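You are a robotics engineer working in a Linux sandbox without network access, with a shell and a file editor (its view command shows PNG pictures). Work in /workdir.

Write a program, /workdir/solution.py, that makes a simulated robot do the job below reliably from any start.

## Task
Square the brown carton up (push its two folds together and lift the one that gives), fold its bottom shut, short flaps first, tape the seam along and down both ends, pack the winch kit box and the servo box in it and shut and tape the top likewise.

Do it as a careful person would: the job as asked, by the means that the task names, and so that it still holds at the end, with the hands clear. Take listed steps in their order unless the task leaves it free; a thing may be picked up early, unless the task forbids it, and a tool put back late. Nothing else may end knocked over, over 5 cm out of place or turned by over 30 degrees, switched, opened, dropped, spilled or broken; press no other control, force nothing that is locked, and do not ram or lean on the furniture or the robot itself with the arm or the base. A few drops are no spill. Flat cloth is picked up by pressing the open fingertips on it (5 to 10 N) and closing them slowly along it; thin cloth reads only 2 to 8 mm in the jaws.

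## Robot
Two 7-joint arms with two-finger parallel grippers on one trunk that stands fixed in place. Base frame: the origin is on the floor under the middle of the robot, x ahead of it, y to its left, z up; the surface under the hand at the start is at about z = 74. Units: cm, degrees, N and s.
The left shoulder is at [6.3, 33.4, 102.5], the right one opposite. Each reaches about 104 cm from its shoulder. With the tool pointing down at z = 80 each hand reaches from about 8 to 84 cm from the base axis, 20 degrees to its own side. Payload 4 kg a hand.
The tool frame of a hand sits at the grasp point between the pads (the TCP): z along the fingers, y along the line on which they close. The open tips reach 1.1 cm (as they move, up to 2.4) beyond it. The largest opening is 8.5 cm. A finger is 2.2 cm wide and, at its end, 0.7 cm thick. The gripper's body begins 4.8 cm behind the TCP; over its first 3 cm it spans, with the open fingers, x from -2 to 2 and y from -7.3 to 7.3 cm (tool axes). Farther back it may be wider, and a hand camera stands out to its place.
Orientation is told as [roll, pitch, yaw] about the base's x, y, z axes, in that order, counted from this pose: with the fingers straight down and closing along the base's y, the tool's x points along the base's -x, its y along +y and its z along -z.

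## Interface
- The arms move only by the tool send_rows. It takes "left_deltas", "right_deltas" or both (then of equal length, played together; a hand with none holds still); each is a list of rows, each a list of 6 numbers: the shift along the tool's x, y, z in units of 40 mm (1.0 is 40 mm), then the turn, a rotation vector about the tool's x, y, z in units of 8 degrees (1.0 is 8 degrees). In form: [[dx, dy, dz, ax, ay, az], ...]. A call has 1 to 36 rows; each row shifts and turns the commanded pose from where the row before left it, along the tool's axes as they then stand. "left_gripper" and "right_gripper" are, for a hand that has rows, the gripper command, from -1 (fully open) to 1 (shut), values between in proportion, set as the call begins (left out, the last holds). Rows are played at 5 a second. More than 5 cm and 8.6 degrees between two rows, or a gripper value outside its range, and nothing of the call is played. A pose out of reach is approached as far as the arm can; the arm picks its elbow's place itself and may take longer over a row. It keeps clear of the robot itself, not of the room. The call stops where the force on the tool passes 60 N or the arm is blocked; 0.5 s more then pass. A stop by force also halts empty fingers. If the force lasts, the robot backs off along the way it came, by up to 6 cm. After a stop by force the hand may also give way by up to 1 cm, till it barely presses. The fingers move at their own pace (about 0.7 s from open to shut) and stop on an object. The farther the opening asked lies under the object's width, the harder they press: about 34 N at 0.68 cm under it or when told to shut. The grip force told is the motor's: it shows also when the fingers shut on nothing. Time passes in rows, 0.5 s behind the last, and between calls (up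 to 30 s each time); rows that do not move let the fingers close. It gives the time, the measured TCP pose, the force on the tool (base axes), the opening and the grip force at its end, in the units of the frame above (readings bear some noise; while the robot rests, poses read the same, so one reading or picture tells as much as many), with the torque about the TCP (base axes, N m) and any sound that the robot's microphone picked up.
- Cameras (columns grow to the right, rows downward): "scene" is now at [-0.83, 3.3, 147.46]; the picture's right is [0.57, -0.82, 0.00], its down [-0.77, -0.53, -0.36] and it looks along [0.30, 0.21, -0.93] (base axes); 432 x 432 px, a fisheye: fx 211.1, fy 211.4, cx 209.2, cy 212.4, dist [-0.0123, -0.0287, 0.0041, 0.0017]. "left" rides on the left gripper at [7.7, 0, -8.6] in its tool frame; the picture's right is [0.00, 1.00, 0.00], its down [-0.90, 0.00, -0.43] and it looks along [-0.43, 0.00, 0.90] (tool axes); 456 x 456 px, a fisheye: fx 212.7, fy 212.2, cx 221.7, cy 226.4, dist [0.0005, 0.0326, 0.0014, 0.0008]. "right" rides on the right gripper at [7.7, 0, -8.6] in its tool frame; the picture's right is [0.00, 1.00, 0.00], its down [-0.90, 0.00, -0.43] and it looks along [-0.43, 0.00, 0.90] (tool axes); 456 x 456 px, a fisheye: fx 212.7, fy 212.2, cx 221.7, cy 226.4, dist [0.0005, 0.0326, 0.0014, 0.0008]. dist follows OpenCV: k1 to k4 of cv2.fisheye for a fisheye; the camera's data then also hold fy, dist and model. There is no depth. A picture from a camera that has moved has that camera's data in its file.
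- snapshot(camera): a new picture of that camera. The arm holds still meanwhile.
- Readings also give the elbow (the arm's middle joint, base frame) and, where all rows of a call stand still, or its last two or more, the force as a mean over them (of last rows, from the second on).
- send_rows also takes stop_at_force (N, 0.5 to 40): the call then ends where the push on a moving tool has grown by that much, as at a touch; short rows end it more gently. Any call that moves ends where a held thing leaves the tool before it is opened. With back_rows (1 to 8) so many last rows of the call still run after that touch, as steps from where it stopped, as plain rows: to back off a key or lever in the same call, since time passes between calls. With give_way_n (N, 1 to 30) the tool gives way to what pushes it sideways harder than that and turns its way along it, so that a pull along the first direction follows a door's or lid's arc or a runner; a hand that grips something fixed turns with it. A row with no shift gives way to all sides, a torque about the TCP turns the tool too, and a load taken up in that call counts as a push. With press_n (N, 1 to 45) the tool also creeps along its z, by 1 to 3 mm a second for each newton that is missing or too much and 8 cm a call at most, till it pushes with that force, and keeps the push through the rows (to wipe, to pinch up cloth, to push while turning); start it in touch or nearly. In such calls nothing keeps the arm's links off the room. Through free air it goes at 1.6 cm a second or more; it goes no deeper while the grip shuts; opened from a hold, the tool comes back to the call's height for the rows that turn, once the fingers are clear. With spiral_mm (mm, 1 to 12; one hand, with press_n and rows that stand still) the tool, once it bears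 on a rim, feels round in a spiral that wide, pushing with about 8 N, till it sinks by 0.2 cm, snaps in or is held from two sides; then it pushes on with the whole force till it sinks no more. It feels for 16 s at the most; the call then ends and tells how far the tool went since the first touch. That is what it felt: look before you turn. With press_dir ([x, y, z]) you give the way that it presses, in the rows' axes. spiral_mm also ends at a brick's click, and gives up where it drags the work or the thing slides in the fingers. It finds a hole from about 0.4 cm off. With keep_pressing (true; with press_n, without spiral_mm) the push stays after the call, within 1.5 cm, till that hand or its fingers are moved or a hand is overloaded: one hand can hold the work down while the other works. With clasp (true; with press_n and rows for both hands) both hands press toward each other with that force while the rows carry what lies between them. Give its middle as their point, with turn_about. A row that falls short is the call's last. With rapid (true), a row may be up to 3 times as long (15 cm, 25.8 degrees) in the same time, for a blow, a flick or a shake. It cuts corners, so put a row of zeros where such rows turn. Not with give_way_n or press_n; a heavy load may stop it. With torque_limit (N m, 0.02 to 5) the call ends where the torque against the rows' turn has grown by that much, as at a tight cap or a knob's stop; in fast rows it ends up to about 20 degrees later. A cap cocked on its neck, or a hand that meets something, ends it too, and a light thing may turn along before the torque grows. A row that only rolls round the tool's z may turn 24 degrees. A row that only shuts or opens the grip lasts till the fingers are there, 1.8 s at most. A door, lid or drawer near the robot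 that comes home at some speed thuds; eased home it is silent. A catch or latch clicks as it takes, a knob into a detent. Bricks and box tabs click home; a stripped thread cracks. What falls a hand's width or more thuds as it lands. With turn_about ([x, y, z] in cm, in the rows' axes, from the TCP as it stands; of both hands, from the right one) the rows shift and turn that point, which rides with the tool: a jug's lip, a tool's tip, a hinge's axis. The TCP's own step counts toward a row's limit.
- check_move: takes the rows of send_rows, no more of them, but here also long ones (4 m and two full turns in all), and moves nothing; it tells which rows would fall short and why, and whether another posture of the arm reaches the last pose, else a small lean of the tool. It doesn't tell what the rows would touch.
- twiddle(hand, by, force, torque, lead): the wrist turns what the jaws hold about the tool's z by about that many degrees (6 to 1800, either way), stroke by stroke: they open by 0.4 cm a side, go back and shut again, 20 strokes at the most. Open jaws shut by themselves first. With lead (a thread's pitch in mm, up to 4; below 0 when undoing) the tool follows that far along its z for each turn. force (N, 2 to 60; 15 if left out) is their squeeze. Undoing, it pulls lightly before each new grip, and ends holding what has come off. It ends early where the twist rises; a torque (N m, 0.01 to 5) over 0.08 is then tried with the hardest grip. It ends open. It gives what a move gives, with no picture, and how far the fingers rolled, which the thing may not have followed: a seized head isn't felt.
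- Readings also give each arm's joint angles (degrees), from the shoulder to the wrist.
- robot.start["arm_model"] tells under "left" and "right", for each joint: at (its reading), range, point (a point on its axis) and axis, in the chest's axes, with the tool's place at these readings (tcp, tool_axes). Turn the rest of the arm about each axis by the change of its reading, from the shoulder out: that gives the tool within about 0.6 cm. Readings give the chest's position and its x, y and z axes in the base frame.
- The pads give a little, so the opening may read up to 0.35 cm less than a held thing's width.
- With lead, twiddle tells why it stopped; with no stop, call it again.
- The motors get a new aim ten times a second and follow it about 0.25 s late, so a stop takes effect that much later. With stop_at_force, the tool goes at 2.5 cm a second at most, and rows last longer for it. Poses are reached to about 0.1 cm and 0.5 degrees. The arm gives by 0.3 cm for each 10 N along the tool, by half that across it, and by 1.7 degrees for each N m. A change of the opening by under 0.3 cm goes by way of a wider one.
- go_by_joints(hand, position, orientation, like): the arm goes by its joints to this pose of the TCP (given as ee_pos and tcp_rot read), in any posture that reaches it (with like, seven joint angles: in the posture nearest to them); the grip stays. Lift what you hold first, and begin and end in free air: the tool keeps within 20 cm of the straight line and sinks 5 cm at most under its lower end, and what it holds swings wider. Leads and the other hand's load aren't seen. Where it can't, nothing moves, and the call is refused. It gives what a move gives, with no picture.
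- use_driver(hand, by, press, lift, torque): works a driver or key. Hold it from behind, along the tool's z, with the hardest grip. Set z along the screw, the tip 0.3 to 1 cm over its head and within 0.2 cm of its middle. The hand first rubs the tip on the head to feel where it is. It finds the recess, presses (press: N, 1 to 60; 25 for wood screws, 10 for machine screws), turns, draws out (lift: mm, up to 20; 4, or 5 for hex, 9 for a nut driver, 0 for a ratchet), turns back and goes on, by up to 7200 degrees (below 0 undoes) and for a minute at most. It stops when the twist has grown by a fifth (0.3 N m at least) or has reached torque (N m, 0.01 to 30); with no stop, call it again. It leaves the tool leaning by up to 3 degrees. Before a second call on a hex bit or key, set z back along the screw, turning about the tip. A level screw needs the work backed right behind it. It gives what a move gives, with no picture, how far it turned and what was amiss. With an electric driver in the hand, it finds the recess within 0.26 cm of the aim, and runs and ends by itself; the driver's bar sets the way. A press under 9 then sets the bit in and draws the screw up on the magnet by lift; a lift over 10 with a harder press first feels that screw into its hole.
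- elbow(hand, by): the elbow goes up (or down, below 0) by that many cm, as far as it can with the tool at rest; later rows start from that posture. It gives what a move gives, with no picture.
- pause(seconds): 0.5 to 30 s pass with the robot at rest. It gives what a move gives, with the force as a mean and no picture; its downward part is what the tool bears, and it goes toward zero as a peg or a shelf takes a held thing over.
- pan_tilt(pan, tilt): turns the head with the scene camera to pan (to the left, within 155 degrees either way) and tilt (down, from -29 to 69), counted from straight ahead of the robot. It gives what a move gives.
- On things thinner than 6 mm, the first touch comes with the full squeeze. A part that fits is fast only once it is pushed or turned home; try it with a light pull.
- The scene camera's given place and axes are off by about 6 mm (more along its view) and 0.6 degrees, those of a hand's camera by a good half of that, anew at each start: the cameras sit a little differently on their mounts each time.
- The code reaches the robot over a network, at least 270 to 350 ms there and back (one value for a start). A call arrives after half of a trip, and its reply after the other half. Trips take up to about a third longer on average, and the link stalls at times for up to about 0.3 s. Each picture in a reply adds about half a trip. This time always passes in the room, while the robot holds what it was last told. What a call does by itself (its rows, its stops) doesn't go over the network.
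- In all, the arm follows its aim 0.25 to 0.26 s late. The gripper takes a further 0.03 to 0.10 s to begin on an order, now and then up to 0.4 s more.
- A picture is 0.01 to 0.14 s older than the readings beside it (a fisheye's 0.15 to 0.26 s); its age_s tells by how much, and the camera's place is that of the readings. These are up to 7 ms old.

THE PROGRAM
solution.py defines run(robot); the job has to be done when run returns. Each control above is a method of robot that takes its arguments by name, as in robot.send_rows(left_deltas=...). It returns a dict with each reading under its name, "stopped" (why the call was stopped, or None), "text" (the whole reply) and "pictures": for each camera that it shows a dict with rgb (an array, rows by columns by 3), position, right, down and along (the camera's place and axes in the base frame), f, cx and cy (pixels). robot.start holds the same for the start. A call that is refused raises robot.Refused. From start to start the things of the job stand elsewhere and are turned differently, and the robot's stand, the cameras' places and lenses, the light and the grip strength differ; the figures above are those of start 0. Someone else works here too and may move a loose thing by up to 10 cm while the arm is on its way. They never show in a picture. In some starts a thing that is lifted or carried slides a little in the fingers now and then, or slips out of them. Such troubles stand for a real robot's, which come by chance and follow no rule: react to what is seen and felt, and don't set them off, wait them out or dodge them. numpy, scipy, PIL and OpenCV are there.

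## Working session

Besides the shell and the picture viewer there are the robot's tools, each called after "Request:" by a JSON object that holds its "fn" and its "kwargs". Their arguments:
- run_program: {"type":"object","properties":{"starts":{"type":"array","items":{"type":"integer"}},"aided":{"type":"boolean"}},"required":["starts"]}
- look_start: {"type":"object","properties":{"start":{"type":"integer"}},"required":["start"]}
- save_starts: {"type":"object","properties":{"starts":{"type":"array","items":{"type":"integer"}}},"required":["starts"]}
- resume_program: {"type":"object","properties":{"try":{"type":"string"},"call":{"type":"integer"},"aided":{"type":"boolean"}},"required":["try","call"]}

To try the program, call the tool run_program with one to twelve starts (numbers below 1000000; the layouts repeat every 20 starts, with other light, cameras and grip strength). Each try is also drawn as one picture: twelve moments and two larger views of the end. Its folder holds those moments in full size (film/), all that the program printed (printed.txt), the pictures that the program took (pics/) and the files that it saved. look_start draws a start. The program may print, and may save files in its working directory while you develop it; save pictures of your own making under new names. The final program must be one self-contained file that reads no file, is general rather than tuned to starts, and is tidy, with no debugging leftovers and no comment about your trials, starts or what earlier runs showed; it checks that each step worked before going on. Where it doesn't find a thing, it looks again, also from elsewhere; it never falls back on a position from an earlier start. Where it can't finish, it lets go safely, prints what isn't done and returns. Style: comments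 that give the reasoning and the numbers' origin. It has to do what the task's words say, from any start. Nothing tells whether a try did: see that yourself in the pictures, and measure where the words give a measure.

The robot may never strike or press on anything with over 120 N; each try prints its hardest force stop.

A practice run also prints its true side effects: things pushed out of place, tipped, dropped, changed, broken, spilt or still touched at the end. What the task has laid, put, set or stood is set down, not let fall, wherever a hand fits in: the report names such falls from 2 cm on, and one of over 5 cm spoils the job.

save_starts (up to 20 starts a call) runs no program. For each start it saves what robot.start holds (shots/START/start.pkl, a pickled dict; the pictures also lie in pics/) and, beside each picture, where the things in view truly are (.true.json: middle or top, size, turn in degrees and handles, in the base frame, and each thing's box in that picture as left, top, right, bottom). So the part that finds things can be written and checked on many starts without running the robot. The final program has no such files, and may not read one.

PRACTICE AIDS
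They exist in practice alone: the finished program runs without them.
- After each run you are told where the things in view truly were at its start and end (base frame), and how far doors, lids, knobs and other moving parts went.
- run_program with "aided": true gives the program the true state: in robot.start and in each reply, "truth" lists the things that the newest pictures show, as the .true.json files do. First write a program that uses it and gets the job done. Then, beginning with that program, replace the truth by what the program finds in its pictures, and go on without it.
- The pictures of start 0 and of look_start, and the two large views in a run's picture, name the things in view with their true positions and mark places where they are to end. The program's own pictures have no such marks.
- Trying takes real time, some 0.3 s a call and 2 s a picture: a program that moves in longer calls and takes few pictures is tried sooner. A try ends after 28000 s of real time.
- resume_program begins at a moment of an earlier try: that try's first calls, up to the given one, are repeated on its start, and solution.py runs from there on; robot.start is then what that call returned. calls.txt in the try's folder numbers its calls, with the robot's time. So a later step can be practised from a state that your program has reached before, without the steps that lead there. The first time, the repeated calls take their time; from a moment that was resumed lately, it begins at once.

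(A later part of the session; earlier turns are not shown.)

```bash
cd /workdir && cat src/p3*.py
```

```text
# ---------------------------------------------------------------- the things

# Colour classes of a pixel. HIDDEN is the robot itself or outside the picture.
HIDDEN, PLAIN, BRIGHT, SHADE, DARK, BROWN, RED, GREEN, BLUE, TEAL = range(10)


def evidence(votes):
    """What a pixel of each class says for a part being there; -1 unless votes names it."""
    table = np.full(10, -1.0, np.float32)
    for colour, vote in {HIDDEN: 0, **votes}.items():
        table[colour] = vote
    return table


def block(x, y, z):
    """The six faces of a block that spans these three ranges."""
    corners = np.array(list(itertools.product(x, y, z)), float)
    return list(corners[[[0, 1, 3, 2], [4, 5, 7, 6], [0, 1, 5, 4],
                         [2, 3, 7, 6], [0, 2, 6, 4], [1, 3, 7, 5]]])


def disc(radius, z):
    """A circle about the axis of the gun's roll of tape."""
    return np.array([vec(3.65, 0.9, z) + radius * heading(a) for a in range(0, 360, 20)])


class Place(namedtuple("Place", "x y yaw")):
    """Where a thing stands on the table, and the heading of its own x axis."""

    @property
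    def along(self):
        return heading(self.yaw)

    @property
    def across(self):
        return heading(self.yaw + 90)

    def point(self, along=0.0, across=0.0, up=0.0):
        return vec(self.x, self.y, TABLE + up) + self.along * along + self.across * across

    def turned_near(self, yaw):
        """The same place for a thing that looks alike after half a turn."""
        return self._replace(yaw=yaw + wrap(self.yaw - yaw, 180))

    def distance(self, other):
        return math.hypot(self.x - other.x, self.y - other.y)


# parts: (evidence, faces) pairs; a later part covers an earlier one. The faces are in the
# thing's own axes, with z from the table up. patch: the height and the width of its
# colour's patch, where a search sets out from. period: the turn that leaves it alike.
Shape = namedtuple("Shape", "name parts colour patch period glossy")

# The carton, measured between the middles of its 0.35 cm card.
LENGTH, WIDTH, DEPTH, FLAP, CARD = 22.3, 15.35, 10.1, 7.5, 0.35
CARD_EVIDENCE = evidence({BROWN: 1, DARK: 0, BRIGHT: -0.6, RED: 0, GREEN: 0, BLUE: 0})
TUBE = DEPTH / 2 + FLAP               # half its length with the flaps straight out


def carton_shape(faces, height):
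    return Shape("carton", [(CARD_EVIDENCE, faces)], BROWN, (height, 20), 180, False)


def flat_carton():
    """Its x axis runs from fold to fold."""
    half = (LENGTH + WIDTH) / 2 - CARD
    return carton_shape(block((-half, half), (-TUBE, TUBE), (0, 0.9)), 0.9)


def lying_carton(corner=90.0):
    """A tube on a long wall, x across that wall; corner is its inner angle at the +x edge."""
    lean = vec(-cos(corner), 0, sin(corner)) * WIDTH
    low = [vec(s * LENGTH / 2, 0, CARD / 2) for s in (1, -1)]
    ring = [low[0], low[0] + lean, low[1] + lean, low[1]]
    return carton_shape([np.array([a - Y * TUBE, a + Y * TUBE, b + Y * TUBE, b - Y * TUBE])
                         for a, b in zip(ring, ring[1:] + ring[:1])], WIDTH / 2)


def rim_height(on_flaps):
    """Height over the table of the top of a standing carton's walls."""
    return DEPTH + (FLAP if on_flaps else CARD)


def standing_carton(on_flaps, short=0.0, long=0.0):
    """x along the seam; the upper flaps are folded inward by short and long degrees."""
    rim, faces = rim_height(on_flaps), []
    for out, half, side, fold in ((X, LENGTH / 2, Y * WIDTH / 2, short),
                                  (Y, WIDTH / 2, X * LENGTH / 2, long)):
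        for sign in (1, -1):
            foot = sign * out * (half + CARD / 2)
            hinge = foot + Z * rim
            tip = hinge + FLAP * (Z * cos(fold) - sign * out * sin(fold))
            faces += [np.array([a - side, a + side, b + side, b - side])
                      for a, b in ((foot, hinge), (hinge, tip))]
    return carton_shape(faces, rim / 2 + 2)


def box_shape(name, colour, length, width, height):
    """A coloured box; a white strip takes up a third of its top. Its gloss may glare."""
    body = block((-length / 2, length / 2), (-width / 2, width / 2), (0, height))
    strip = block((-length / 2, length / 2), (-width / 2, -width / 6), (height, height))[-1:]
    return Shape(name, [(evidence({colour: 1, DARK: 0.5, SHADE: 0, BRIGHT: -0.1, TEAL: 0}), body),
                        (evidence({BRIGHT: 0.5, PLAIN: -0.1, SHADE: -0.5}), strip)],
                 colour, (0.7 * height, width), 360, True)


Box = namedtuple("Box", "length width height shape")
WINCH = Box(12.0, 5.5, 4.4, box_shape("winch kit box", GREEN, 12.0, 5.5, 4.4))
SERVO = Box(7.5, 5.0, 3.6, box_shape("servo box", BLUE, 7.5, 5.0, 3.6))

# The tape gun lies on its side plate: x from the handle to the roller, measured from its middle.
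HANDLE_PART = (evidence({RED: 1, DARK: 0, BRIGHT: -0.5, BROWN: -0.5}),
               block((-15.35, -2.6), (-2.8, -0.6), (1.4, 4.4)))
HUB_PART = (evidence({RED: 1, DARK: 0, BRIGHT: -0.3}), [disc(3.8, 5.5)])
GUN = Shape("tape gun", [HANDLE_PART, HUB_PART], RED, (4.5, 16), 360, False)


def fallen_gun(hub_shows):
    """The gun seen from its hub's or its plate's side. Its tape is about as brown as card,
    so it counts for less than the red parts."""
    rims = disc(5.4, 0.5), disc(5.4, 5.3)
    tread = [np.array([*rims[0][[i - 1, i]], *rims[1][[i, i - 1]]]) for i in range(len(rims[0]))]
    roll = (0.4 * evidence({BROWN: 1, DARK: 0, RED: 0}), [*rims, *tread])
    plate = (evidence(dict.fromkeys(range(10), 0.0) | {RED: -1}),
             [np.array([[-3.5, -3, 0], [14.5, -6.4, 0], [15, -4.4, 0], [5, 2.4, 0], [-3.5, 2.4, 0]])])
    face = [HUB_PART] if hub_shows else [(HUB_PART[0], [disc(3.8, 0.4)]), plate]
    return GUN._replace(parts=[roll, HANDLE_PART, *face])
```

```bash
cd /workdir && cat src/p4*.py
```

```text
# -------------------------------------------------------------------- vision

def colour_classes(rgb, table):
    """Classes by hue, saturation and brightness, all relative to the table's own colour."""
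    hue, saturation, value = cv2.split(cv2.cvtColor(rgb / table.astype(np.float32),
                                                    cv2.COLOR_RGB2HSV))
    classes = np.select([value < 0.42, value < 0.72, value < 1.13], [DARK, SHADE, PLAIN], BRIGHT)
    burnt = rgb[..., :2].min(axis=2) > 250
    classes[burnt] = BRIGHT
    # The table's saturation stays under 0.1. Card has 0.42, so its edge lies at half of
    # that, but it pales where the picture is burnt out. In the dark, noise looks like colour.
    floor = np.where(value < 0.42, 0.3, 0.14) + (value < 0.14)
    card = np.where(burnt, 0.09, floor + 0.07)
    for colour, low, high, least in ((RED, -25, 17, floor), (BROWN, 17, 68, card),
                                     (GREEN, 68, 162, floor), (TEAL, 162, 192, floor),
                                     (BLUE, 192, 270, floor)):
        classes[(saturation > least) & ((hue - low) % 360 < high - low)] = colour
    return classes.astype(np.uint8)


class View:
    """A fisheye picture, with the robot's own parts masked out."""

    def __init__(self, camera, picture, balls):
        self.camera, self.rgb = camera, picture["rgb"]
        self.position = vec(*picture["position"])
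        self.axes = np.array([picture[name] for name in ("right", "down", "along")], float)
        self.focal, self.centre = vec(picture["f"], picture["fy"]), vec(picture["cx"], picture["cy"])
        self.bend = np.r_[picture["dist"][::-1], 1.0]
        self.table = None
        self.clear = np.zeros(self.rgb.shape[:2], np.uint8)
        middle = self.rgb.shape[0] // 2
        cv2.circle(self.clear, (middle, middle), int(1.03 * middle), 1, -1)
        if camera != "scene":
            self.clear[self.own_fingers()] = 0
        for centre, radius in balls:
            way = centre - self.position
            distance = np.linalg.norm(way)
            if distance > 2.5 * radius and way @ self.axes[2] > 0.2 * distance:
                size = 1.15 * self.focal[0] * math.asin(radius / distance)
                cv2.circle(self.clear, tuple(map(int, self.project(centre))), int(size), 0, -1)

    def own_fingers(self):
        """The black fingers: the dark, colourless patch that rises from the lower edge."""
        smooth = cv2.blur(self.rgb, (3, 3)).astype(int)
        height, width = smooth.shape[:2]
        base = smooth[-40:-10, width // 2 - 60:width // 2 + 60].max(axis=2)
        dark = (smooth.max(axis=2) < 35 + 2.2 * np.median(base)) & (np.ptp(smooth, axis=2) < 20)
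        dark[:height // 2] = False
        _, labels = cv2.connectedComponents(dark.astype(np.uint8))
        fingers = dark & (labels == labels[-25, width // 2])
        return cv2.dilate(fingers.astype(np.uint8), np.ones((7, 7), np.uint8)) > 0

    def project(self, points):
        local = (points - self.position) @ self.axes.T
        off = np.hypot(local[..., 0], local[..., 1]) + 1e-9
        angle = np.arctan2(off, local[..., 2])
        angle = angle * np.where(angle < 1.3, np.polyval(self.bend, angle ** 2), 2)
        return self.centre + self.focal * local[..., :2] * (angle / off)[..., None]

    def sample(self, points):
        """Colours at a grid of points in the room, and which of them are in clear view."""
        pixels = self.project(points).astype(np.float32)
        return (cv2.remap(self.rgb, pixels, None, cv2.INTER_LINEAR),
                cv2.remap(self.clear, pixels, None, cv2.INTER_NEAREST) > 0)

    def classes(self, points):
        rgb, clear = self.sample(points)
        return colour_classes(rgb, self.table) * clear

    def table_colour(self):
        """The usual colour of what is bright and nearly grey in the middle of the table."""
        rgb, clear = self.sample(level_grid((36, 66), (-55, 35), TABLE, 1.0))
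        rgb = rgb[clear].astype(float)
        grey = rgb[(rgb.max(axis=1) > 80) & (np.ptp(rgb, axis=1) < 0.22 * rgb.max(axis=1))]
        return np.median(grey, axis=0) if len(grey) > 100 else vec(190, 190, 190)


def level_grid(xs, ys, z, step):
    x, y = np.meshgrid(np.arange(*xs, step), np.arange(*ys, step), indexing="ij")
    return np.dstack([x, y, np.full(x.shape, z)])


class Window:
    """The part of a view around a thing, redrawn as a pinhole picture so edges are straight."""

    SIZE = 280

    def __init__(self, view, shape, place):
        corners = np.vstack([face for _, faces in shape.parts for face in faces])
        middle = place.point(up=corners[:, 2].max() / 2)
        radius = np.linalg.norm(corners - Z * corners[:, 2].max() / 2, axis=1).max() + 6
        self.view, self.distance = view, np.linalg.norm(middle - view.position)
        self.axes = frame(middle - view.position, view.axes[0]).T
        half = math.tan(min(math.asin(min(radius / self.distance, 1)), 1.0))
        self.focal = self.SIZE / 2 / half
        steps = (np.arange(self.SIZE) - self.SIZE / 2) / self.focal
        rays = np.dstack([*np.meshgrid(steps, steps), np.ones((self.SIZE, self.SIZE))])
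        self.classes = view.classes(view.position + rays @ self.axes)
        # A blur of 0.25 cm lets views that disagree a little settle on their mean.
        blur = 0.25 * self.focal / self.distance
        self.votes = [cv2.GaussianBlur(votes[self.classes], (0, 0), blur)
                      for votes, _ in shape.parts]
        self.cell = (self.distance / self.focal) ** 2

    def trust(self, shape):
        """A mounting error grows with the distance; gloss glares when seen from straight above."""
        slant = math.degrees(math.acos(-self.axes[2, 2]))
        glare = np.interp(slant, [20, 33], [0.03, 1]) if shape.glossy else 1
        return glare * (0.4 if self.view.table.min() > 250 else 1) / (self.distance + 15) ** 2

    def outline(self, shape, pose):
        """Which part of the shape each pixel would show; 0 for none."""
        image = np.zeros((self.SIZE, self.SIZE), np.uint8)
        R, shift = self.axes @ pose.R, self.axes @ (pose.p - self.view.position)
        for number, (_, faces) in enumerate(shape.parts, 1):
            local = np.array(faces) @ R.T + shift
            pixels = self.SIZE / 2 + self.focal * local[..., :2] / np.maximum(local[..., 2:], 1)
            for face in np.rint(16 * pixels).astype(np.int32):
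                cv2.fillConvexPoly(image, face, number, cv2.LINE_8, 4)
        return image

    def score(self, shape, pose):
        """The evidence inside the outline, in square cm."""
        image = self.outline(shape, pose)
        return self.cell * sum(float(np.vdot(votes, (image == number).astype(np.float32)))
                               for number, votes in enumerate(self.votes, 1))

    def seen(self, shape, pose):
        """The area of the outline that is in clear view."""
        return self.cell * np.count_nonzero(self.outline(shape, pose) * self.classes)


def standing_at(place):
    return Pose(place.point(), rot(Z, place.yaw))


def climb(score, start, steps, fineness):
    """The values near start with the best score."""
    start, steps = vec(*start), vec(*steps)
    simplex = np.vstack([np.zeros(len(start)), np.eye(len(start))])
    best = minimize(lambda u: -score(start + u * steps), simplex[0], method="Nelder-Mead",
                    options={"initial_simplex": simplex, "xatol": fineness, "fatol": math.inf})
    return start + best.x * steps


def mounting_error(view, tool):
    """How far a hand's camera sits from its given place, in tool axes.

    The outline of the open fingertips is known (2.2 by 0.7 cm; their rounded end shows 0.9
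    beyond the TCP), so the error is the shift that lays this outline on the edge from black to bright.
    """
    corners = np.array([[1.1, 4.95, 0.1], [1.1, 4.95, 0.9], [1.1, 4.25, 0.9],
                        [-1.1, 4.25, 0.9], [-1.1, 4.25, -1.8]])
    sides = np.array([np.linspace(a, b, 8)[1:-1] for a, b in zip(corners, corners[1:])])
    sides = np.vstack([sides, (sides * [1, -1, 1])[:, ::-1]])
    light = cv2.GaussianBlur(view.rgb.max(axis=2).astype(np.float32), (0, 0), 1.2)

    def contrast(error):
        pixels = view.project((sides - error) @ tool.R.T + tool.p)
        out = (pixels[:, -1:] - pixels[:, :1])[..., ::-1] * [-1, 1]
        out *= 2 / np.linalg.norm(out, axis=-1, keepdims=True)
        outside, inside = (cv2.remap(light, spots.astype(np.float32), None, cv2.INTER_LINEAR)
                           for spots in (pixels + out, pixels - out))
        return np.mean(outside - inside)

    coarse = max(itertools.product(np.arange(-0.9, 1, 0.2), repeat=3), key=contrast)
    return climb(contrast, coarse, (0.1, 0.1, 0.1), 0.1)


# share: how much of the outline agrees with the views, up to 1; evidence: how much in all.
Fit = namedtuple("Fit", "place share evidence")


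class Sight:
    """Fits the outlines of known shapes to a few views of one moment."""

    def __init__(self, views):
        self.views = views

    def windows(self, shape, place):
        windows = [Window(view, shape, place) for view in self.views]
        return [(window, window.trust(shape)) for window in windows]

    @staticmethod
    def score(windows, shape, place):
        pose = standing_at(place)
        return sum(weight * window.score(shape, pose) for window, weight in windows)

    def fit(self, shape, guess, turns=(0,)):
        """The best place near the guess."""
        def score(place):
            return self.score(windows, shape, Place(*place))

        windows = self.windows(shape, guess)
        starts = [guess._replace(yaw=guess.yaw + turn) for turn in turns]
        place = Place(*max((climb(score, start, (2.5, 2.5, 12), 0.1) for start in starts), key=score))
        if place.distance(guess) > 2:
            windows = self.windows(shape, place)
        place = Place(*climb(score, place, (0.6, 0.6, 2), 0.03))
        seen = sum(weight * window.seen(shape, standing_at(place)) for window, weight in windows)
        return Fit(place, score(place) / max(seen, 1e-9), score(place))

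    def search(self, shape):
        """Fits the shape, turned every way, at the largest patch of its colour on the table."""
        height, size = shape.patch
        grid = level_grid((16, 84), (-84, 48), TABLE + height, 0.5)
        votes = 0.0
        for view in self.views:
            classes = view.classes(grid)
            near = 1 / (np.linalg.norm(grid - view.position, axis=2) + 40) ** 2
            votes += near * np.select([classes == shape.colour, classes == HIDDEN], [1, 0], -0.2)
        density = cv2.GaussianBlur(votes, (0, 0), 0.7 * size)
        x, y, _ = grid[np.unravel_index(density.argmax(), density.shape)]
        return self.fit(shape, Place(x, y, 0.0), range(0, shape.period, 30))

    def colour_inside(self, colour, carton):
        """The largest area of this colour that a view shows through the open carton's rim."""
        grid = level_grid((-10, 10), (-6.5, 6.5), rim_height(False), 0.25)
        points = grid @ rot(Z, carton.yaw).T + carton.point()
        return max(np.count_nonzero(view.classes(points) == colour) for view in self.views) / 16

    def table_edge(self):
        """How far ahead the table begins: the floor before it is much darker than its top."""
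        view = self.views[0]
        grid = level_grid((8, 48), (-30, 10), TABLE, 0.5)
        rgb, clear = view.sample(grid)
        lit = ((rgb / view.table).max(axis=2) > 0.7) & clear
        share = lit.sum(axis=1) / np.maximum(clear.sum(axis=1), 1)
        return grid[np.flatnonzero(share < 0.5).max(initial=0), 0, 0]


def swapped_share(before, now):
    """How much of the gun's red hub and brown tape has changed places between two pictures.

    Both fill the middle of the holding hand's view from close by, so even a small slide shows.
    """
    first, second = (colour_classes(view.rgb[170:300], view.table) for view in (before, now))
    gun = np.isin(first, (RED, BROWN)) & np.isin(second, (RED, BROWN))
    return np.count_nonzero(gun & (first != second)) / max(np.count_nonzero(gun), 1)


def robot_balls(hands, camera):
    """Balls that cover the arms, save the camera's own hand."""
    balls = []
    for hand in BOTH:
        tool, points, _ = hands.arm[hand].forward(hands.joints(hand))
        chain = [points[1], points[3], points[5], tool.p - 12 * tool.R[:, 2]]
        if hand == camera:
            chain.pop()
        else:
            spread = 1 + hands.gap(hand) / 2
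            balls += [(tool.p + tool.R @ offset, radius) for offset, radius in (
                (vec(7.7, 0, -9.5), 3.5), (vec(0, 3.5, -6), 4), (vec(0, -3.5, -6), 4),
                (vec(0, spread, -1.5), 2.6), (vec(0, -spread, -1.5), 2.6),
                (vec(0, spread - 0.5, 1), 1.8), (vec(0, 0.5 - spread, 1), 1.8))]
        balls += [(a + (b - a) * u, 5.3) for a, b in zip(chain, chain[1:])
                  for u in np.linspace(0, 1, 10)]
    return balls


class Eyes:
    """The three cameras, each with the correction of its mounting and its colour cast."""

    CAMERAS = ("scene",) + BOTH

    def __init__(self, hands):
        self.hands = hands
        self.error = {hand: mounting_error(View(hand, hands.reading["pictures"][hand], []),
                                           hands.pose(hand)) for hand in BOTH}
        self.error["scene"] = np.zeros(3)
        self.table = {}

    def view(self, camera):
        view = View(camera, self.hands.picture(camera), robot_balls(self.hands, camera))
        axes = self.hands.pose(camera).R if camera in BOTH else np.eye(3)
        view.position += axes @ self.error[camera]
        if camera not in self.table:
            self.table[camera] = view.table_colour()
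        view.table = self.table[camera]
        return view

    def look(self, *cameras):
        return Sight([self.view(camera) for camera in cameras or self.CAMERAS])

    def align_scene(self, sight, shape, place):
        """The scene camera is the less exact one: shift it till it agrees with the hands'."""
        scene, *others = sight.views
        near, far = (Sight(views).fit(shape, place) for views in (others, [scene]))
        if min(near.share, far.share) > 0.6 and near.place.distance(far.place) < 3:
            self.error["scene"] += near.place.point() - far.place.point()
            scene.position += near.place.point() - far.place.point()
```

```bash
cd /workdir && cat src/p5*.py src/hook.py src/x_job.py bd.sh rs.py
```

```text
# ------------------------------------------------- poses at the carton and gun

TIP = vec(0, 0, 2.4)                  # the end of the shut fingers, in tool axes
TIP_EDGE = vec(-1.1, 0, 2.4)          # its edge on the side away from the camera
FOLD = 18.5                           # from the flat carton's middle to a fold
SEAM_YAW = 6.0                        # the hand with the gun then passes inside its own shoulder


def outward(place, hand, walls):
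    """The way from the carton's middle to this hand's one of its long or short walls."""
    way = place.across if walls == "long" else place.along
    return way if way[1] * SIDE[hand] > 0 else -way


def flap_pose(hinge, inward, angle, radius, lean, clear=0.0):
    """Shut fingertips on the outside of a flap that is folded inward by angle."""
    along, out = Z * cos(angle) + inward * sin(angle), Z * sin(angle) - inward * cos(angle)
    R = leaning(inward, lean)
    return putting(hinge + along * radius + out * (CARD / 2 + clear + 1.1 * abs(R[:, 0] @ out)),
                   R, TIP)


class Opening:
    """Both hands' poses while the flat tube opens and its short walls rise by an angle.

    way runs from the fold that gives to the backed one. The backing finger draws the tube
    9 cm along as it opens, so that its middle stays where it is.
    """

    GAP, LEAN = 4.5, 25.0

    def __init__(self, fold, way):
        self.fold, self.way = fold, way

    @staticmethod
    def drawn(angle):
        return float(np.interp(angle, [20, 110], [0, 9]))

    def foot(self, angle):
        return self.fold - self.way * self.drawn(angle)

    def clearing(self):
        """The backing hand's way out from under the overhanging wall."""
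        return [shifted(self.backing(112), 4 * self.way + 1.5 * Z),
                putting(self.fold + 6 * self.way + 14 * Z, leaning(-self.way, 25), TIP)]

    def backing(self, angle):
        """Leaning by 5 degrees, the finger touches the lower layer only and leaves the upper one
        free to rise; later it leans out of the overhanging wall's way."""
        lean = np.interp(angle, [70, 110], [5, 40])
        out = np.interp(angle, [45, 90, 115], [0, 0.35, 1])
        up = np.interp(angle, [0, 30], [-0.04, 0.1]) + 2.2 * sin(lean)
        return putting(self.foot(angle) + self.way * out + Z * up, leaning(-self.way, lean), TIP_EDGE)

    def lifting(self, angle):
        """Half-open fingers astride the rising fold: the outer one pushes the short wall and the
        inner one bears on the top wall, so the fold cannot slip out from between them."""
        way = self.way
        crease = (self.foot(angle) - 22 * way + Z * CARD / 2
                  + WIDTH * (Z * sin(angle) - way * cos(angle)))
        below, slope = self.GAP * sin(self.LEAN) - CARD / 2, max(angle, 90 - self.LEAN)
        pad_end = crease - Z * below + way * (below * cos(slope) - CARD / 2) / sin(slope)
        # Short of square, a push on the top wall would lock the tube; beyond, it opens it.
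        play = np.interp(angle, [85, 112], [0.5, -0.15])
        R = frame(way * sin(self.LEAN) - Z * cos(self.LEAN), X - way * way[0])
        outer = -np.sign(R[:, 1] @ way) * self.GAP / 2
        return putting(pad_end + play * Z, R, vec(0, outer, tip_length(self.GAP)))


CLASP_GAP = 5.0                       # wide enough for the two tips to steady the carton
LEVEL_CLASP = {LEFT: (180, 15), RIGHT: (0, 0)}    # the roll and sway that suit each wrist


def clasp_pose(middle, axis, hand, half, roll, sway):
    """Half-open fingertips on a wall; the camera is rolled about axis from straight up.

    Both tips stay on the wall however the hand slants about its y. It slants so that the wrist
    rises over what lies on the table, and sways forward, away from its own shoulder.
    """
    out = axis * SIDE[hand]
    R = rot(axis, roll) @ frame(-out, Z)
    slant = np.clip((35 * Z + sway * np.cross(axis, Z)) @ R[:, 0], -36, 36)
    return putting(middle + out * (half + 1.1 * abs(sin(slant))), R @ rot(Y, -slant),
                   Z * tip_length(CLASP_GAP))


# The gun is held at the head of its handle, as near to its roller as can be. Leaning over the
# roll, the pads lie aslant and grip a longer piece of the handle; beyond 30 degrees the camera
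# would touch the hub. All in the gun's own axes.
GRASP = vec(-5.0, -1.7, 3.5)
GRIP = DOWN @ rot(Y, 30) @ rot(Z, 180)
ROLLER, ROLLER_RADIUS = vec(14.1, -5.05, 2.9), 1.2
HELD_ROLLER = GRIP.T @ (ROLLER - GRASP)
HANDLE = 2.2


def gun_axes(yaw, slope=0.0, roll=0.0):
    """It points down by slope; a roll of 90 degrees stands it upright, roller below."""
    return rot(Z, yaw) @ rot(Y, slope) @ rot(X, roll)


def holding(gun):
    """The hand's pose for a pose of the gun, which is that of its roller."""
    return putting(gun.p, gun.R @ GRIP, HELD_ROLLER)


def held_gun(hand):
    return Pose(hand.p + hand.R @ HELD_ROLLER, hand.R @ GRIP.T)


def raising(gun, bench):
    """Poses of the gun from lying flat to hanging on edge, to the right of the carton.

    Lifted flat, its weight would twist it between the pads with 0.3 N m, more than a weak grip
    bears. So its head stays on the table while it is drawn round, to bring the wrist within
    reach, and rolled on edge.
    """
    flat = gun.point(*ROLLER)
    foot = vec(min(flat[0], bench.x + 16), bench.y - 35, TABLE)
    poses = [Pose(flat, gun_axes(gun.yaw))]
    for slope, roll in ((2, 0), (6, 18), (11, 36), (16, 54), (20, 70)):
        R = gun_axes(-36, slope, roll)
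        lean = vec(R[2, 2], math.hypot(R[0, 2], R[1, 2]))
        # It bears on the corner of its side plate first, then on the roller's rim.
        poses.append(Pose(foot + (max(lean @ (2.9, 0.5), lean @ (2.4, 1.2)) - 0.1) * Z, R))
    return poses + [Pose(foot + vec(-3, 4, 26), gun_axes(-36, 45, 85))]


class Seam:
    """Poses of the upright gun at a shut carton; s runs along the seam, away from the robot."""

    def __init__(self, place, top):
        self.yaw, self.middle = place.yaw, place.point(up=top)
        self.along, self.across = place.along, place.across

    def pose(self, s, up, slope):
        return Pose(self.middle + self.along * s + Z * up, gun_axes(self.yaw, slope, 90))

    def where(self, gun):
        """The roller's s and its height over the carton's top."""
        return (gun.p - self.middle) @ self.along, gun.p[2] - self.middle[2]


def outline(place, half_along, half_across):
    return np.array([place.point(a * half_along, b * half_across)[:2]
                     for a, b in ((1, 1), (1, -1), (-1, -1), (-1, 1))], np.float32)


def glide(start, goal, count):
    """Places from start to goal, both included."""
    return [Place(*place) for place in np.linspace(start, goal, count)]


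# ======================= DEV HOOK =======================
import pickle, time as _time, traceback, base64
np.set_printoptions(precision=2, suppress=True, linewidth=200)
def log(*a): print(*a, file=open('log.txt', 'a'))
class Spy:
    def __init__(s, r, n0=0):
        s._r = r; s.start = r.start; s.Refused = r.Refused; s.n = n0; s.last = r.start; s.tag = ''; s.truth = {}; s.seen = {}; s.verbose = True
        if 'arm_model' not in s.start: s.start = dict(s.start); s.start.update(ARM0)
    def __getattr__(s, name):
        f = getattr(s._r, name)
        def g(**k):
            try: r = f(**k)
            except s.Refused as e: log('REFUSED', name, e); raise
            s.n += 1
            if 'left_ee_pos' in r: s.last = r
            if name == 'snapshot':
                tr = r.get('truth'); tr = tr['things'] if isinstance(tr, dict) else tr
                T = {t['name']: t for t in tr or []}; s.truth.update(T); s.seen = T
                pic = r['pictures'][k['camera']]
                if k['camera'] == 'scene': log(f'  #{s.n} look', truth_line({a: b for a, b in T.items() if a.startswith('brown')}))
                pickle.dump(dict(pic=pic, truth=T, cam=k['camera'], tag=s.tag, reading={a: b for a, b in s.last.items() if a.startswith(('left_', 'right_', 'time'))}), open(f"v{s.n:03d}_{s.tag}_{k['camera']}.pkl", 'wb'))
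            elif name == 'check_move': s.verbose and log(f'  #{s.n} check', r['text'][:200])
            elif s.verbose:
                hs = [h for h in BOTH if h + '_deltas' in k or k.get('hand') == h]
                o = ' '.join(f'{a}={b}' for a, b in k.items() if a in ('press_n', 'stop_at_force', 'clasp', 'keep_pressing'))
                t = f"  #{s.n} {r.get('time_s', 0):.0f}s {name[:4]}{len(k.get(hs[0] + '_deltas', [])) if hs else ''} {o}"
                for h in hs:
                    t += f" {h[0].upper()}{np.round(r[h + '_ee_pos'], 1).tolist()} F{r[h + '_wrist_force']} g{r[h + '_finger_gap']} q{np.round(r[h + '_joint angles']).astype(int).tolist()}".replace(', ', ',')
                ex = [l for l in r.get('text', '').split('\n') if l.strip() and not l.startswith(('left_', 'right_', 'time_s', 'chest', 'head', 'truth', 'left joints', 'right joints', 'stops so far'))]
                log(t, ('!! ' + ' | '.join(ex)[:230]) if ex else '')
            return r
        return g
def truth_line(T):
    s = ''
    for n, t in sorted(T.items()):
        if 'now' in t and n.startswith('brown') and abs(t['now']) > 2: s += n.replace('brown carton ', '').replace(' flap', '').replace('bottom', 'B').replace('top', 'T').replace(' wall', 'W').replace(' ', '') + f"={t['now']:.0f} "
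    for n in ('brown carton', 'red tape gun', 'winch kit box', 'servo box'):
        if n in T: t = T[n]; s += f"| {n[:3]} {t['centre']} y{t['yaw']:.0f} t{t['tilt']} "
    return s
ARM0={'arm_model': {'left': {'at': [0.3, 34.49, -42.75, 70.79, 22.79, 83.01, 139.45], 'range': [[-175.0, 175.0], [-126.0, 126.0], [-175.0, 175.0], [2.0, 145.0], [-175.0, 175.0], [-117.0, 117.0], [-175.0, 175.0]], 'point': [[6.0, 33.0, -12.84], [6.0, 33.54, 0.0], [17.92, 34.11, 17.34], [29.47, 33.58, 34.92], [44.84, 19.67, 32.64], [52.82, 12.83, 31.35], [52.81, 12.81, 14.6]], 'axis': [[0.0, 0.0, -1.0], [0.0053, 1.0, 0.0], [0.5663, -0.003, 0.8242], [0.5634, 0.7313, -0.3844], [0.7544, -0.645, -0.1215], [0.6498, 0.7601, 0.0], [0.0001, -0.0001, -1.0]], 'slides': [False, False, False, False, False, False, False], 'tcp': [52.81, 12.81, 0.4], 'tool_axes': [[-1.0, -0.0004, -0.0001], [-0.0004, 1.0, -0.0001], [0.0001, -0.0001, -1.0]]}, 'right': {'at': [-39.38, 32.76, -79.32, 84.62, 32.15, 88.76, 141.26], 'range': [[-175.0, 175.0], [-126.0, 126.0], [-175.0, 175.0], [2.0, 145.0], [-175.0, 175.0], [-117.0, 117.0], [-175.0, 175.0]], 'point': [[6.0, -33.0, -12.84], [5.66, -33.42, 0.0], [14.05, -41.13, 17.69], [22.52, -47.93, 35.72], [38.44, -34.46, 35.63], [46.69, -27.82, 35.41], [46.7, -27.8, 18.66]], 'axis': [[0.0, 0.0, 1.0], [0.6344, 0.773, 0.0], [-0.4182, 0.3433, -0.841], [-0.5212, 0.6675, 0.5317], [-0.7799, -0.6256, 0.0209], [-0.6257, 0.78, -0.0003], [-0.0008, -0.0002, 1.0]], 'slides': [False, False, False, False, False, False, False], 'tcp': [46.71, -27.8, 4.46], 'tool_axes': [[-1.0, 0.0, -0.0008], [0.0, 1.0, 0.0002], [0.0008, 0.0002, -1.0]]}}, 'chest position': [0.0, -0.01, 102.48]}
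import sys as _sys, types as _types
_m = _sys.modules['sol'] = _types.ModuleType('sol')
for _c in (Pose, Place, Shape, Box): _c.__module__ = 'sol'; setattr(_m, _c.__name__, _c)
_sw = swapped_share
def swapped_share(a, b):
    x = _sw(a, b); log(f'  SWAP {x:.2f}'); return x
STATE = None
FIRST, LAST = 0, 99
def print(*a, **k):
    import builtins
    if 'file' in k: builtins.print(*a, **k)
    else: log('PRINT', *a)
def run(robot):
    r = Spy(robot)
    job = Job.__new__(Job)
    if STATE:
        st = pickle.loads(base64.b64decode(STATE)); r.n = st['n']
        job.hands = Hands(r); job.eyes = Eyes.__new__(Eyes); job.eyes.hands = job.hands
        job.__dict__.update(st['job']); job.eyes.error, job.eyes.table = st['eyes']; job.hands.loaded = st['loaded']
    else: job.__init__(r)
    def spy_find(forms, guess, least, sight):
        t0 = _time.process_time(); fits = []
        for m in ('fit', 'search'):
            def wrapit(f, m=m):
                def g(*a):
                    x = f(*a); fits.append(f'{m[0]}{x.share:.2f}'); return x
                return g
            setattr(sight, m, wrapit(getattr(Sight, m).__get__(sight)))
        name = next(iter(forms.values())).name
        try: form, p = Job.find(job, forms, guess, least, sight)
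        except Trouble: log(f'  SEE#{r.n} {name} NOT FOUND', *fits, ' TRUE', truth_line(r.seen)); raise
        log(f'  SEE#{r.n} {name} [{form}] {p.x:.2f},{p.y:.2f},{p.yaw:.1f}', *fits, f't{_time.process_time()-t0:.1f}  TRUE', truth_line(r.seen))
        return form, p
    job.find = spy_find
    for i, (name, step) in enumerate(job.steps()):
        if not FIRST <= i <= LAST: continue
        r.tag = f's{i:02d}'
        pickle.dump(dict(n=r.n, job={k: v for k, v in job.__dict__.items() if k not in ('hands', 'eyes', 'find') and not callable(v)}, eyes=(job.eyes.error, job.eyes.table), loaded=job.hands.loaded), open(f'state{i:02d}.pkl', 'wb'))
        log(f'== {i} {name} call {r.n} t={r.last.get("time_s", 0):.0f}')
        try: ok = job.attempt(step)
        except Exception as e: ok = False; log(traceback.format_exc())
        if not ok:
            log('FAILED', name)
            for c in Eyes.CAMERAS: job.hands.picture(c)
            log(truth_line(r.truth)); return
    log(f'== END t={r.last.get("time_s", 0):.0f}', truth_line(r.truth))
    if LAST >= 15:
        r.tag = 'end'; H = job.hands; c = job.carton
        for sgn in (1, -1):
            try:
                w = c.along * sgn
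                H.reach({LEFT: [Pose(c.point(sgn * 13, 2, 24), frame(-Z * cos(15) - w * sin(15), w + 0.6 * c.across))]}, {LEFT: OPEN})
                H.picture(LEFT)
            except Trouble as e: log('inspect', e)
        job.watch()
#!/bin/bash
cd /workdir; cat src/p[0-9]*.py src/hook.py "$@" > solution.py && python3 chk.py
#!/usr/bin/env python3
"""rs.py [rundir step] [last]: builds solution.py (dev), resuming at a step"""
import sys,glob,base64,re,subprocess
a=sys.argv[1:]; x=open('/workdir/src/x_job.py').read()
if len(a)>=2:
    d=glob.glob(f'/workdir/runs/{a[0]}*')[0]; raw=open(f'{d}/state{int(a[1]):02d}.pkl','rb').read()
    x=x.replace('STATE = None',f'STATE = {base64.b64encode(raw)!r}').replace('FIRST, LAST = 0, 99',f'FIRST, LAST = {a[1]}, {a[2] if len(a)>2 else 99}')
    print(d,[l for l in open(d+'/log.txt') if l.startswith(f'== {int(a[1])} ')])
elif a: x=x.replace('FIRST, LAST = 0, 99',f'FIRST, LAST = 0, {a[0]}')
open('/workdir/tmp/x_run.py','w').write(x); subprocess.run(['/workdir/bd.sh','tmp/x_run.py'])
```

```bash
cd /workdir && sed -n 1,380p src/p6_job.py
```

```text
# ------------------------------------------------------------------- the job

class Job:
    """The steps. Each checks its own result, and each can be begun again after a mishap."""

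    def __init__(self, robot):
        self.hands = Hands(robot)
        self.eyes = Eyes(self.hands)
        self.tries = 0                # how often the present step has failed
        self.pan = None
        self.edge = None              # x of the table's front edge
        self.bench = None             # where the carton is worked on
        self.carton = None
        self.forms = {0: flat_carton()}   # how the carton may look now, by what each look means
        self.form = 0
        self.on_flaps = True          # it stands on its open flaps, bottom up
        self.boxes = {}               # the places of those not yet packed
        self.gun = self.gun_home = None
        self.put_back = None          # puts down what a hand holds

    # ---- looking

    def watch_pose(self, hand):
        """Up at the side, where the camera sees the carton past the fingers."""
        ahead = (0, -7, 6)[self.tries % 3]
        return Pose(self.bench.point(up=34) + vec(ahead, 24 * SIDE[hand], 0),
                    leaning(-SIDE[hand] * Y, 40))

    def turn_head(self):
        """Each new try looks from elsewhere."""
        pan = (-10, 12, -32)[self.tries % 3]
        if pan != self.pan:
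            self.hands.call("pan_tilt", pan=pan, tilt=55)
            self.pan = pan

    def watch(self, *hands):
        self.turn_head()
        self.hands.reach({hand: [self.watch_pose(hand)] for hand in hands or BOTH})

    def withdraw(self, by, height=31):
        """Each hand moves off by its shift and rises over the flaps."""
        goals = {}
        for hand, shift in by.items():
            off = shifted(self.hands.aim[hand], shift)
            goals[hand] = [off, Pose(at_height(off.p, max(off.p[2], TABLE + height)), off.R)]
        self.hands.move(goals, step=3)

    def find(self, forms, guess, least, sight):
        """Looks near a thing's last place, then on the whole table; gives its form and place."""
        for near in [guess, None] if guess else [None]:
            fits = {form: sight.fit(shape, near) if near else sight.search(shape)
                    for form, shape in forms.items()}
            form = max(fits, key=lambda form: fits[form].evidence * abs(fits[form].share))
            if fits[form].share >= least:
                return form, fits[form].place
        raise Trouble(f"the {forms[form].name} is not seen as it should be")

    def find_carton(self, guess=None, sight=None):
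        guess = guess or self.carton
        self.form, place = self.find(self.forms, guess, 0.6, sight or self.eyes.look())
        self.carton = place.turned_near(guess.yaw if guess else 90)
        return self.carton

    def find_box(self, box, sight):
        name = box.shape.name
        self.boxes[name] = self.find({0: box.shape}, self.boxes.get(name), 0.15, sight)[1]
        return self.boxes[name]

    def find_gun(self, sight):
        self.gun = self.find({0: GUN}, self.gun, 0.45, sight)[1]
        return self.gun

    def still_there(self, *cameras):
        """A last look before touching the carton: somebody may have moved it meanwhile."""
        before = self.carton
        now = self.find_carton(sight=self.eyes.look(*cameras))
        if now.distance(before) > 1.5 or abs(now.yaw - before.yaw) > 6:
            raise Trouble("the carton has been moved")

    def survey(self):
        self.turn_head()
        ahead, aside = ((40, 0), (50, -10), (34, 7))[self.tries % 3]
        self.hands.reach({LEFT: [Pose(vec(ahead, 26 + aside, TABLE + 32), leaning(-Y, 12))],
                          RIGHT: [Pose(vec(ahead, -48 - aside, TABLE + 32), leaning(Y, 12))]})
        sight = self.eyes.look()
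        self.eyes.align_scene(sight, self.forms[0], self.find_carton(sight=sight))
        self.find_carton(sight=sight)
        self.find_gun(sight)
        for box in (WINCH, SERVO):
            self.find_box(box, sight)
        self.edge = sight.table_edge()
        # Near the edge, for the gun needs room behind the carton; nearer than 41 the arm
        # folds up too far. The carton needs 24 cm from its middle to the gun's to turn round.
        self.bench = Place(float(np.clip(self.edge + 20, 41, 45)), max(-14.0, self.gun.y + 24), 90.0)

    # ---- the boxes

    def box_grasp(self, box, place, ahead=0.0):
        """Across the box, 2.2 cm down its sides; its middle lies ahead toward the camera."""
        return putting(place.point(up=box.height - 2.2), frame(-Z, place.along),
                       vec(ahead, 0, tip_length(box.width)))

    def pick(self, box, ahead, onward):
        """Takes a box with the left hand; onward gives the later poses for a grasp's place."""
        hands, name = self.hands, box.shape.name

        def plan(place):
            grasp = self.box_grasp(box, place, ahead)
            # From aside, on a side within easy reach, the camera sees the box without glare.
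            aside = min((8 * place.along, 12 * place.across, -12 * place.across),
                        key=lambda by: np.linalg.norm(grasp.p + by - self.bench.point(along=40)))
            return [shifted(grasp, 14 * Z + aside), grasp] + onward(place)

        for _ in range(4):
            seen = self.boxes[name]
            place = max((seen.turned_near(0), seen.turned_near(180)),
                        key=lambda way: hands.lasting(LEFT, plan(way))[0] + 12 * cos(way.yaw))
            hands.reach({LEFT: plan(place)}, {LEFT: box.width + 2.4})
            if self.find_box(box, self.eyes.look("scene", LEFT)).distance(seen) < 2.5:
                break
        place = self.boxes[name].turned_near(place.yaw)
        grasp = self.box_grasp(box, place, ahead)
        hands.move({LEFT: [shifted(grasp, 10 * Z), shifted(grasp, 4 * Z)]})
        if hands.move({LEFT: grasp}, step=0.5, stop_at_force=5):
            raise Trouble(f"a finger met the {name}")
        # A box that has been dropped may lie on its narrow side.
        self.grip(LEFT, (box.height - 0.5, box.width + 0.5), name)

        def put_back():
            here = hands.aim[LEFT]
            hands.move({LEFT: [Pose(at_height(pose.p, TABLE + 26), pose.R) for pose in (here, grasp)]
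                        + [shifted(grasp, 6 * Z)]}, step=3)
            self.set_down(LEFT, grasp, box.width + 2)

        self.put_back = put_back
        return place

    def grip(self, hand, widths, name):
        self.hands.jaws({hand: SHUT})
        if not widths[0] < self.hands.gap(hand) < widths[1]:
            raise Trouble(f"the {name} is not in the fingers")
        self.hands.loaded.add(hand)

    def set_down(self, hand, pose, gap):
        """Lowers the load till it bears, and lets go. One that has slid in the fingers or tipped
        hangs up to 4 cm lower, and a firmer push sets it level."""
        hands = self.hands
        hands.move({hand: shifted(pose, 5 * Z)}, step=0.5, stop_at_force=5)
        if hands.pose(hand).p[2] > pose.p[2] + 5.5:
            raise Trouble("something is in the way of setting down")
        hands.move({hand: shifted(pose, 0.8 * Z)}, step=0.3, stop_at_force=8)
        if hands.force(hand)[2] < 4:
            hands.move({hand: shifted(pose, -1.2 * Z)}, step=0.15, stop_at_force=3)
        hands.loaded.discard(hand)
        hands.jaws({hand: gap})

    def free_spot(self, box, zone):
        """The nearest place on bare table where the box and the fingers round it have room."""
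        here = self.boxes[box.shape.name]
        grid = level_grid((self.edge, self.bench.x + 19), (self.bench.y, 42), TABLE, 1.0)
        free = np.any([np.isin(view.classes(grid), (PLAIN, BRIGHT, SHADE))
                       for view in self.eyes.look("scene", LEFT).views], axis=0).astype(np.uint8)
        other = next(place for place in self.boxes.values() if place is not here)
        for shape, value in ((outline(here, box.length / 2 + 2, box.width / 2 + 2), 1),
                             (outline(other, WINCH.length / 2, WINCH.width / 2), 0), (zone, 0)):
            cv2.fillConvexPoly(free, np.rint(shape - grid[0, 0, :2]).astype(np.int32)[:, ::-1], value)
        room = cv2.distanceTransform(np.pad(free, 1), cv2.DIST_L2, 5)[1:-1, 1:-1]
        lack = np.maximum(box.length / 2 + 3 - room, 0)
        cost = 30 * lack + np.linalg.norm(grid - here.point(), axis=2)
        x, y, _ = grid[np.unravel_index(cost.argmin(), cost.shape)]
        return Place(x, y, here.yaw)

    def make_room(self):
        """Sets the boxes aside where they lie in the way of the flat carton or the left finger."""
        goal = self.flat_goal()
        shapes = [outline(place, FOLD + 1, TUBE + 1) for place in glide(self.carton, goal, 5)[1:]]
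        zone = cv2.convexHull(np.vstack(shapes + [outline(goal, FOLD + 5, 4)]))[:, 0]
        for box in (WINCH, SERVO):
            name = box.shape.name
            if not cv2.intersectConvexConvex(
                    zone, outline(self.boxes[name], box.length / 2, box.width / 2))[0]:
                continue
            spot = self.free_spot(box, zone)
            place = self.pick(box, 0, lambda way: [self.box_grasp(box, spot._replace(yaw=way.yaw))])
            start, end = (self.box_grasp(box, at._replace(yaw=place.yaw)) for at in (place, spot))
            self.hands.move({LEFT: [shifted(start, 6 * Z), shifted(end, 6 * Z)]}, step=2)
            self.set_down(LEFT, end, box.width + 2)
            self.boxes[name] = spot
            self.withdraw({LEFT: 5 * Z}, 17)
            self.watch(LEFT)

    # ---- squaring up

    def flat_goal(self):
        """Flat, it needs more room from the gun: a finger has to get behind its fold."""
        return self.bench._replace(y=max(self.bench.y + 1.5, self.gun.y + FOLD + 12))

    def lay_straight(self):
        """Slides the flat carton to the bench under two fingertips."""
        hands, goal = self.hands, self.flat_goal()

        def tips(hand, place, up):
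            out = outward(place, hand, "short")
            return putting(place.point(up=up) + 12 * out, leaning(-out, 0), TIP)

        for _ in range(4):
            if self.carton.distance(goal) < 2 and abs(self.carton.yaw - goal.yaw) < 4:
                return
            hands.reach({hand: [tips(hand, self.carton, 18), tips(hand, self.carton, 1),
                                tips(hand, goal, 1)] for hand in BOTH}, dict.fromkeys(BOTH, SHUT))
            self.still_there()
            start = self.carton
            hands.move({hand: tips(hand, start, 3) for hand in BOTH})
            hands.move({hand: tips(hand, start, 0.5) for hand in BOTH}, step=0.3, stop_at_force=3)
            hands.play({hand: [hands.aim[hand]] * 4 for hand in BOTH}, press_n=11)
            hands.follow({hand: [tips(hand, place, 1) for place in glide(start, goal, 30)]
                          for hand in BOTH}, press_n=11)
            self.withdraw(dict.fromkeys(BOTH, 2 * Z), 18)
            self.find_carton(guess=goal)
        raise Trouble("the flat carton did not follow")

    def push_fold(self, hand, way, *stages):
        """Feels for the fold, then pushes it in and lifts it: a rise and a force for each stage."""
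        hands = self.hands
        if not hands.shift({hand: 5 * way}, step=0.3, stop_at_force=4):
            raise Trouble("the carton's fold was not felt")
        for rise, force in stages:
            here = hands.aim[hand]
            hands.press(hand, between(here, shifted(here, rise * Z), 0.25), way, force)

    def break_creases(self, tube, lifter, backer):
        """One fingertip backs a fold; the other hand pushes the opposite fold in and lifts it."""
        hands, way, back = self.hands, tube.way, tube.backing(0)
        push = putting(tube.fold - way * (2 * FOLD + 2) + 0.87 * Z, leaning(way, 7), TIP_EDGE)
        astride = shifted(tube.lifting(7), -2 * way)
        hands.reach({lifter: [shifted(push, 17 * Z), push, astride, tube.lifting(70),
                              tube.lifting(135)],
                     backer: [shifted(back, 17 * Z), back, tube.backing(70)] + tube.clearing()},
                    dict.fromkeys(BOTH, SHUT))
        self.still_there()
        down = {backer: shifted(back, 1.2 * way), lifter: push}
        hands.move({hand: shifted(pose, 2.5 * Z) for hand, pose in down.items()})
        if hands.move(down, step=0.4, stop_at_force=6) and hands.pose(backer).p[2] > back.p[2] + 0.3:
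            raise Trouble("a finger came down on the carton")
        hands.move({backer: back, lifter: push}, step=0.5)
        # The creases break at about 25 N, and only under an upright finger; once they are open,
        # a light push keeps the fold on it. Let go, the fold stays some 3 cm up.
        self.push_fold(lifter, way, (2.5, 28), (3.5, 8))
        hands.shift({lifter: -2.5 * Z - 2.5 * way}, step=0.7)
        hands.move({lifter: [shifted(hands.aim[lifter], 4 * Z), shifted(astride, 6 * Z)]},
                   {lifter: Opening.GAP})
        hands.move({lifter: astride}, step=1)
        self.push_fold(lifter, way, (4.3, 9))

    def square_up(self):
        """Card springs back: only when bent on to about 135 degrees does the tube rest square."""
        hands, angle = self.hands, self.form
        if angle >= 80:
            return
        if angle == 0:
            self.make_room()
            self.lay_straight()
            # Which fold gives does not show; if one has twice refused, the other is tried.
            self.carton = self.carton.turned_near(-90 if self.tries == 2 else 90)
        way = self.carton.along
        backer, lifter = BOTH if way[1] > 0 else BOTH[::-1]
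        if angle == 0:
            tube = Opening(self.carton.point(FOLD), way)
            self.break_creases(tube, lifter, backer)
        else:
            tube = Opening(self.carton.point(LENGTH / 2 + Opening.drawn(angle)), way)
            ready = {backer: shifted(tube.backing(angle), 1.5 * way),
                     lifter: shifted(tube.lifting(angle - 12), Z - way)}
            hands.reach({backer: [shifted(ready[backer], 22 * Z), ready[backer]] + tube.clearing(),
                         lifter: [shifted(ready[lifter], 14 * Z), ready[lifter], tube.lifting(135)]},
                        {backer: SHUT, lifter: Opening.GAP})
            self.still_there()
            hands.move(ready, step=1.5)
        self.forms = {0: flat_carton(), **{a: lying_carton(a) for a in (25, 45, 62, 74, 90)}}
        self.carton = Place(*(tube.fold - 19 * way)[:2], self.carton.yaw)
        angles = np.arange(max(angle - 6, 24), 113, 2.5)
        if hands.move({backer: list(map(tube.backing, angles)),
                       lifter: list(map(tube.lifting, angles))}, stop_at_force=25):
            raise Trouble("the carton did not open")
        aside, above = tube.clearing()
        hands.play({lifter: [tube.lifting(a) for a in range(113, 121)],
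                    backer: between(hands.aim[backer], aside, 0.8)})
        hands.move({backer: above})
        hands.play({lifter: [tube.lifting(a) for a in np.arange(121, 141, 1.2)]}, stop_at_force=12)
        hands.move({lifter: [tube.lifting(a) for a in range(130, 84, -2)]})
        self.withdraw({lifter: 3 * Z - 2 * way, backer: 2 * way}, 26)
        self.watch()
        self.find_carton()
        if self.form < 80:
            raise Trouble(f"the carton sprang back to {self.form} degrees")

    # ---- turning

    def carry(self, walls, heights, goal, roll, grips, arrived=lambda: None):
        """Clasps the carton between two walls, rolls it in the air and sets it down at goal.

        The hands begin and end at the two heights; grips gives each hand's first roll and sway.
        """
        hands, start = self.hands, self.carton
        half = (WIDTH if walls == "long" else LENGTH) / 2 + CARD / 2

        def pose(hand, place, up, rolled, clear=0.0):
            first, sway = grips[hand]
            return clasp_pose(place.point(up=up), outward(place, LEFT, walls), hand,
                              half + clear, first + rolled, sway)

        # No corner is more than 16 cm from the axis of a roll.
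        high = 17.5 if roll else heights[0] + 1.5
        way = ([(place, up, 0) for place, up in zip(glide(start, goal, 10),
                                                    np.linspace(heights[0], high, 10))]
               + [(goal, high, part) for part in np.linspace(0, roll, abs(roll) // 5 + 1)[1:]]
               + [(goal, up, roll) for up in np.r_[np.linspace(high, heights[1] + 1, 7),
                                                   heights[1] + vec(0.7, 0.4, 0.15, -0.1)]])
        off = [(goal, heights[1], roll, 3), (goal, 27, roll, 4)]
        hands.reach({hand: [pose(hand, *stage) for stage in
                            [(start, 27, 0, 3), way[0] + (3,)] + way[::4] + off]
                     for hand in (RIGHT, LEFT)}, dict.fromkeys(BOTH, CLASP_GAP))
        self.still_there()
        hands.move({hand: pose(hand, *way[0], 3) for hand in BOTH}, step=2.5)
        hands.move({hand: pose(hand, *way[0], -1.5) for hand in BOTH}, step=0.4, stop_at_force=2.5)
        hands.play({hand: [hands.aim[hand]] * 4 for hand in BOTH}, clasp=True, press_n=8)
        spans = [np.linalg.norm(at(LEFT).p - at(RIGHT).p)
                 for at in (hands.pose, lambda hand: pose(hand, *way[0]))]
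        if abs(spans[0] - spans[1]) > 1.5:
            raise Trouble("the carton is not between the hands")
        paths = {hand: [pose(hand, *stage) for stage in way] for hand in BOTH}
        try:
            hands.follow(paths, clasp=True, press_n=8)
        except Trouble:
            last = nearest(paths[RIGHT], hands.pose(RIGHT))
            hands.follow({hand: path[last::-1] for hand, path in paths.items()},
                         clasp=True, press_n=8)
            raise
        self.carton = goal
        arrived()
        hands.shift({hand: 3 * outward(goal, hand, walls) for hand in BOTH}, step=0.7)
        hands.move({hand: pose(hand, *off[1]) for hand in BOTH}, step=3)
        self.watch()
        self.find_carton()

    def expect(self, short=0.0, long=0.0):
        """From now on the standing carton's upper flaps are folded by these angles."""
        self.forms = {"standing": standing_carton(self.on_flaps, short, long)}

    def stand_up(self):
        """A quarter turn stands the tube on one end's flaps, with the other end's flaps up."""
        if self.form != "standing":
            self.forms = {"lying": lying_carton(), "standing": standing_carton(True)}
            self.carry("short", (WIDTH / 2, TUBE), self.bench, 90, LEVEL_CLASP)
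        if self.form != "standing":
            raise Trouble("the carton does not stand")
        self.expect()

    def turn_over(self):
        """Half a turn onto the taped bottom, square to the robot. Held 2.5 cm from the open
        rim, it starts and ends high enough for the hands."""
        def arrived():
            self.on_flaps = False
            self.expect()

        if self.on_flaps:
            self.carry("long", (FLAP + 2.5, rim_height(False) - 2.5),
                       self.bench._replace(yaw=0), -180,
                       {LEFT: (220, 28), RIGHT: (180, 10)}, arrived)

    def seam_place(self):
        """At the top the hand works 7 cm lower, which takes more room behind and less before."""
        nearer = 0 if self.on_flaps else np.clip(self.bench.x - self.edge - 17.5, 0, 3)
        return self.bench._replace(x=self.bench.x - nearer, yaw=SEAM_YAW)

    def swivel(self, goal):
        """Turns the standing carton on the spot by a long flap, so both hands face a flap."""
        # The flap in hand goes between the side that faces the robot and the right side.
        hands, start = self.hands, self.carton.turned_near(-40)
```

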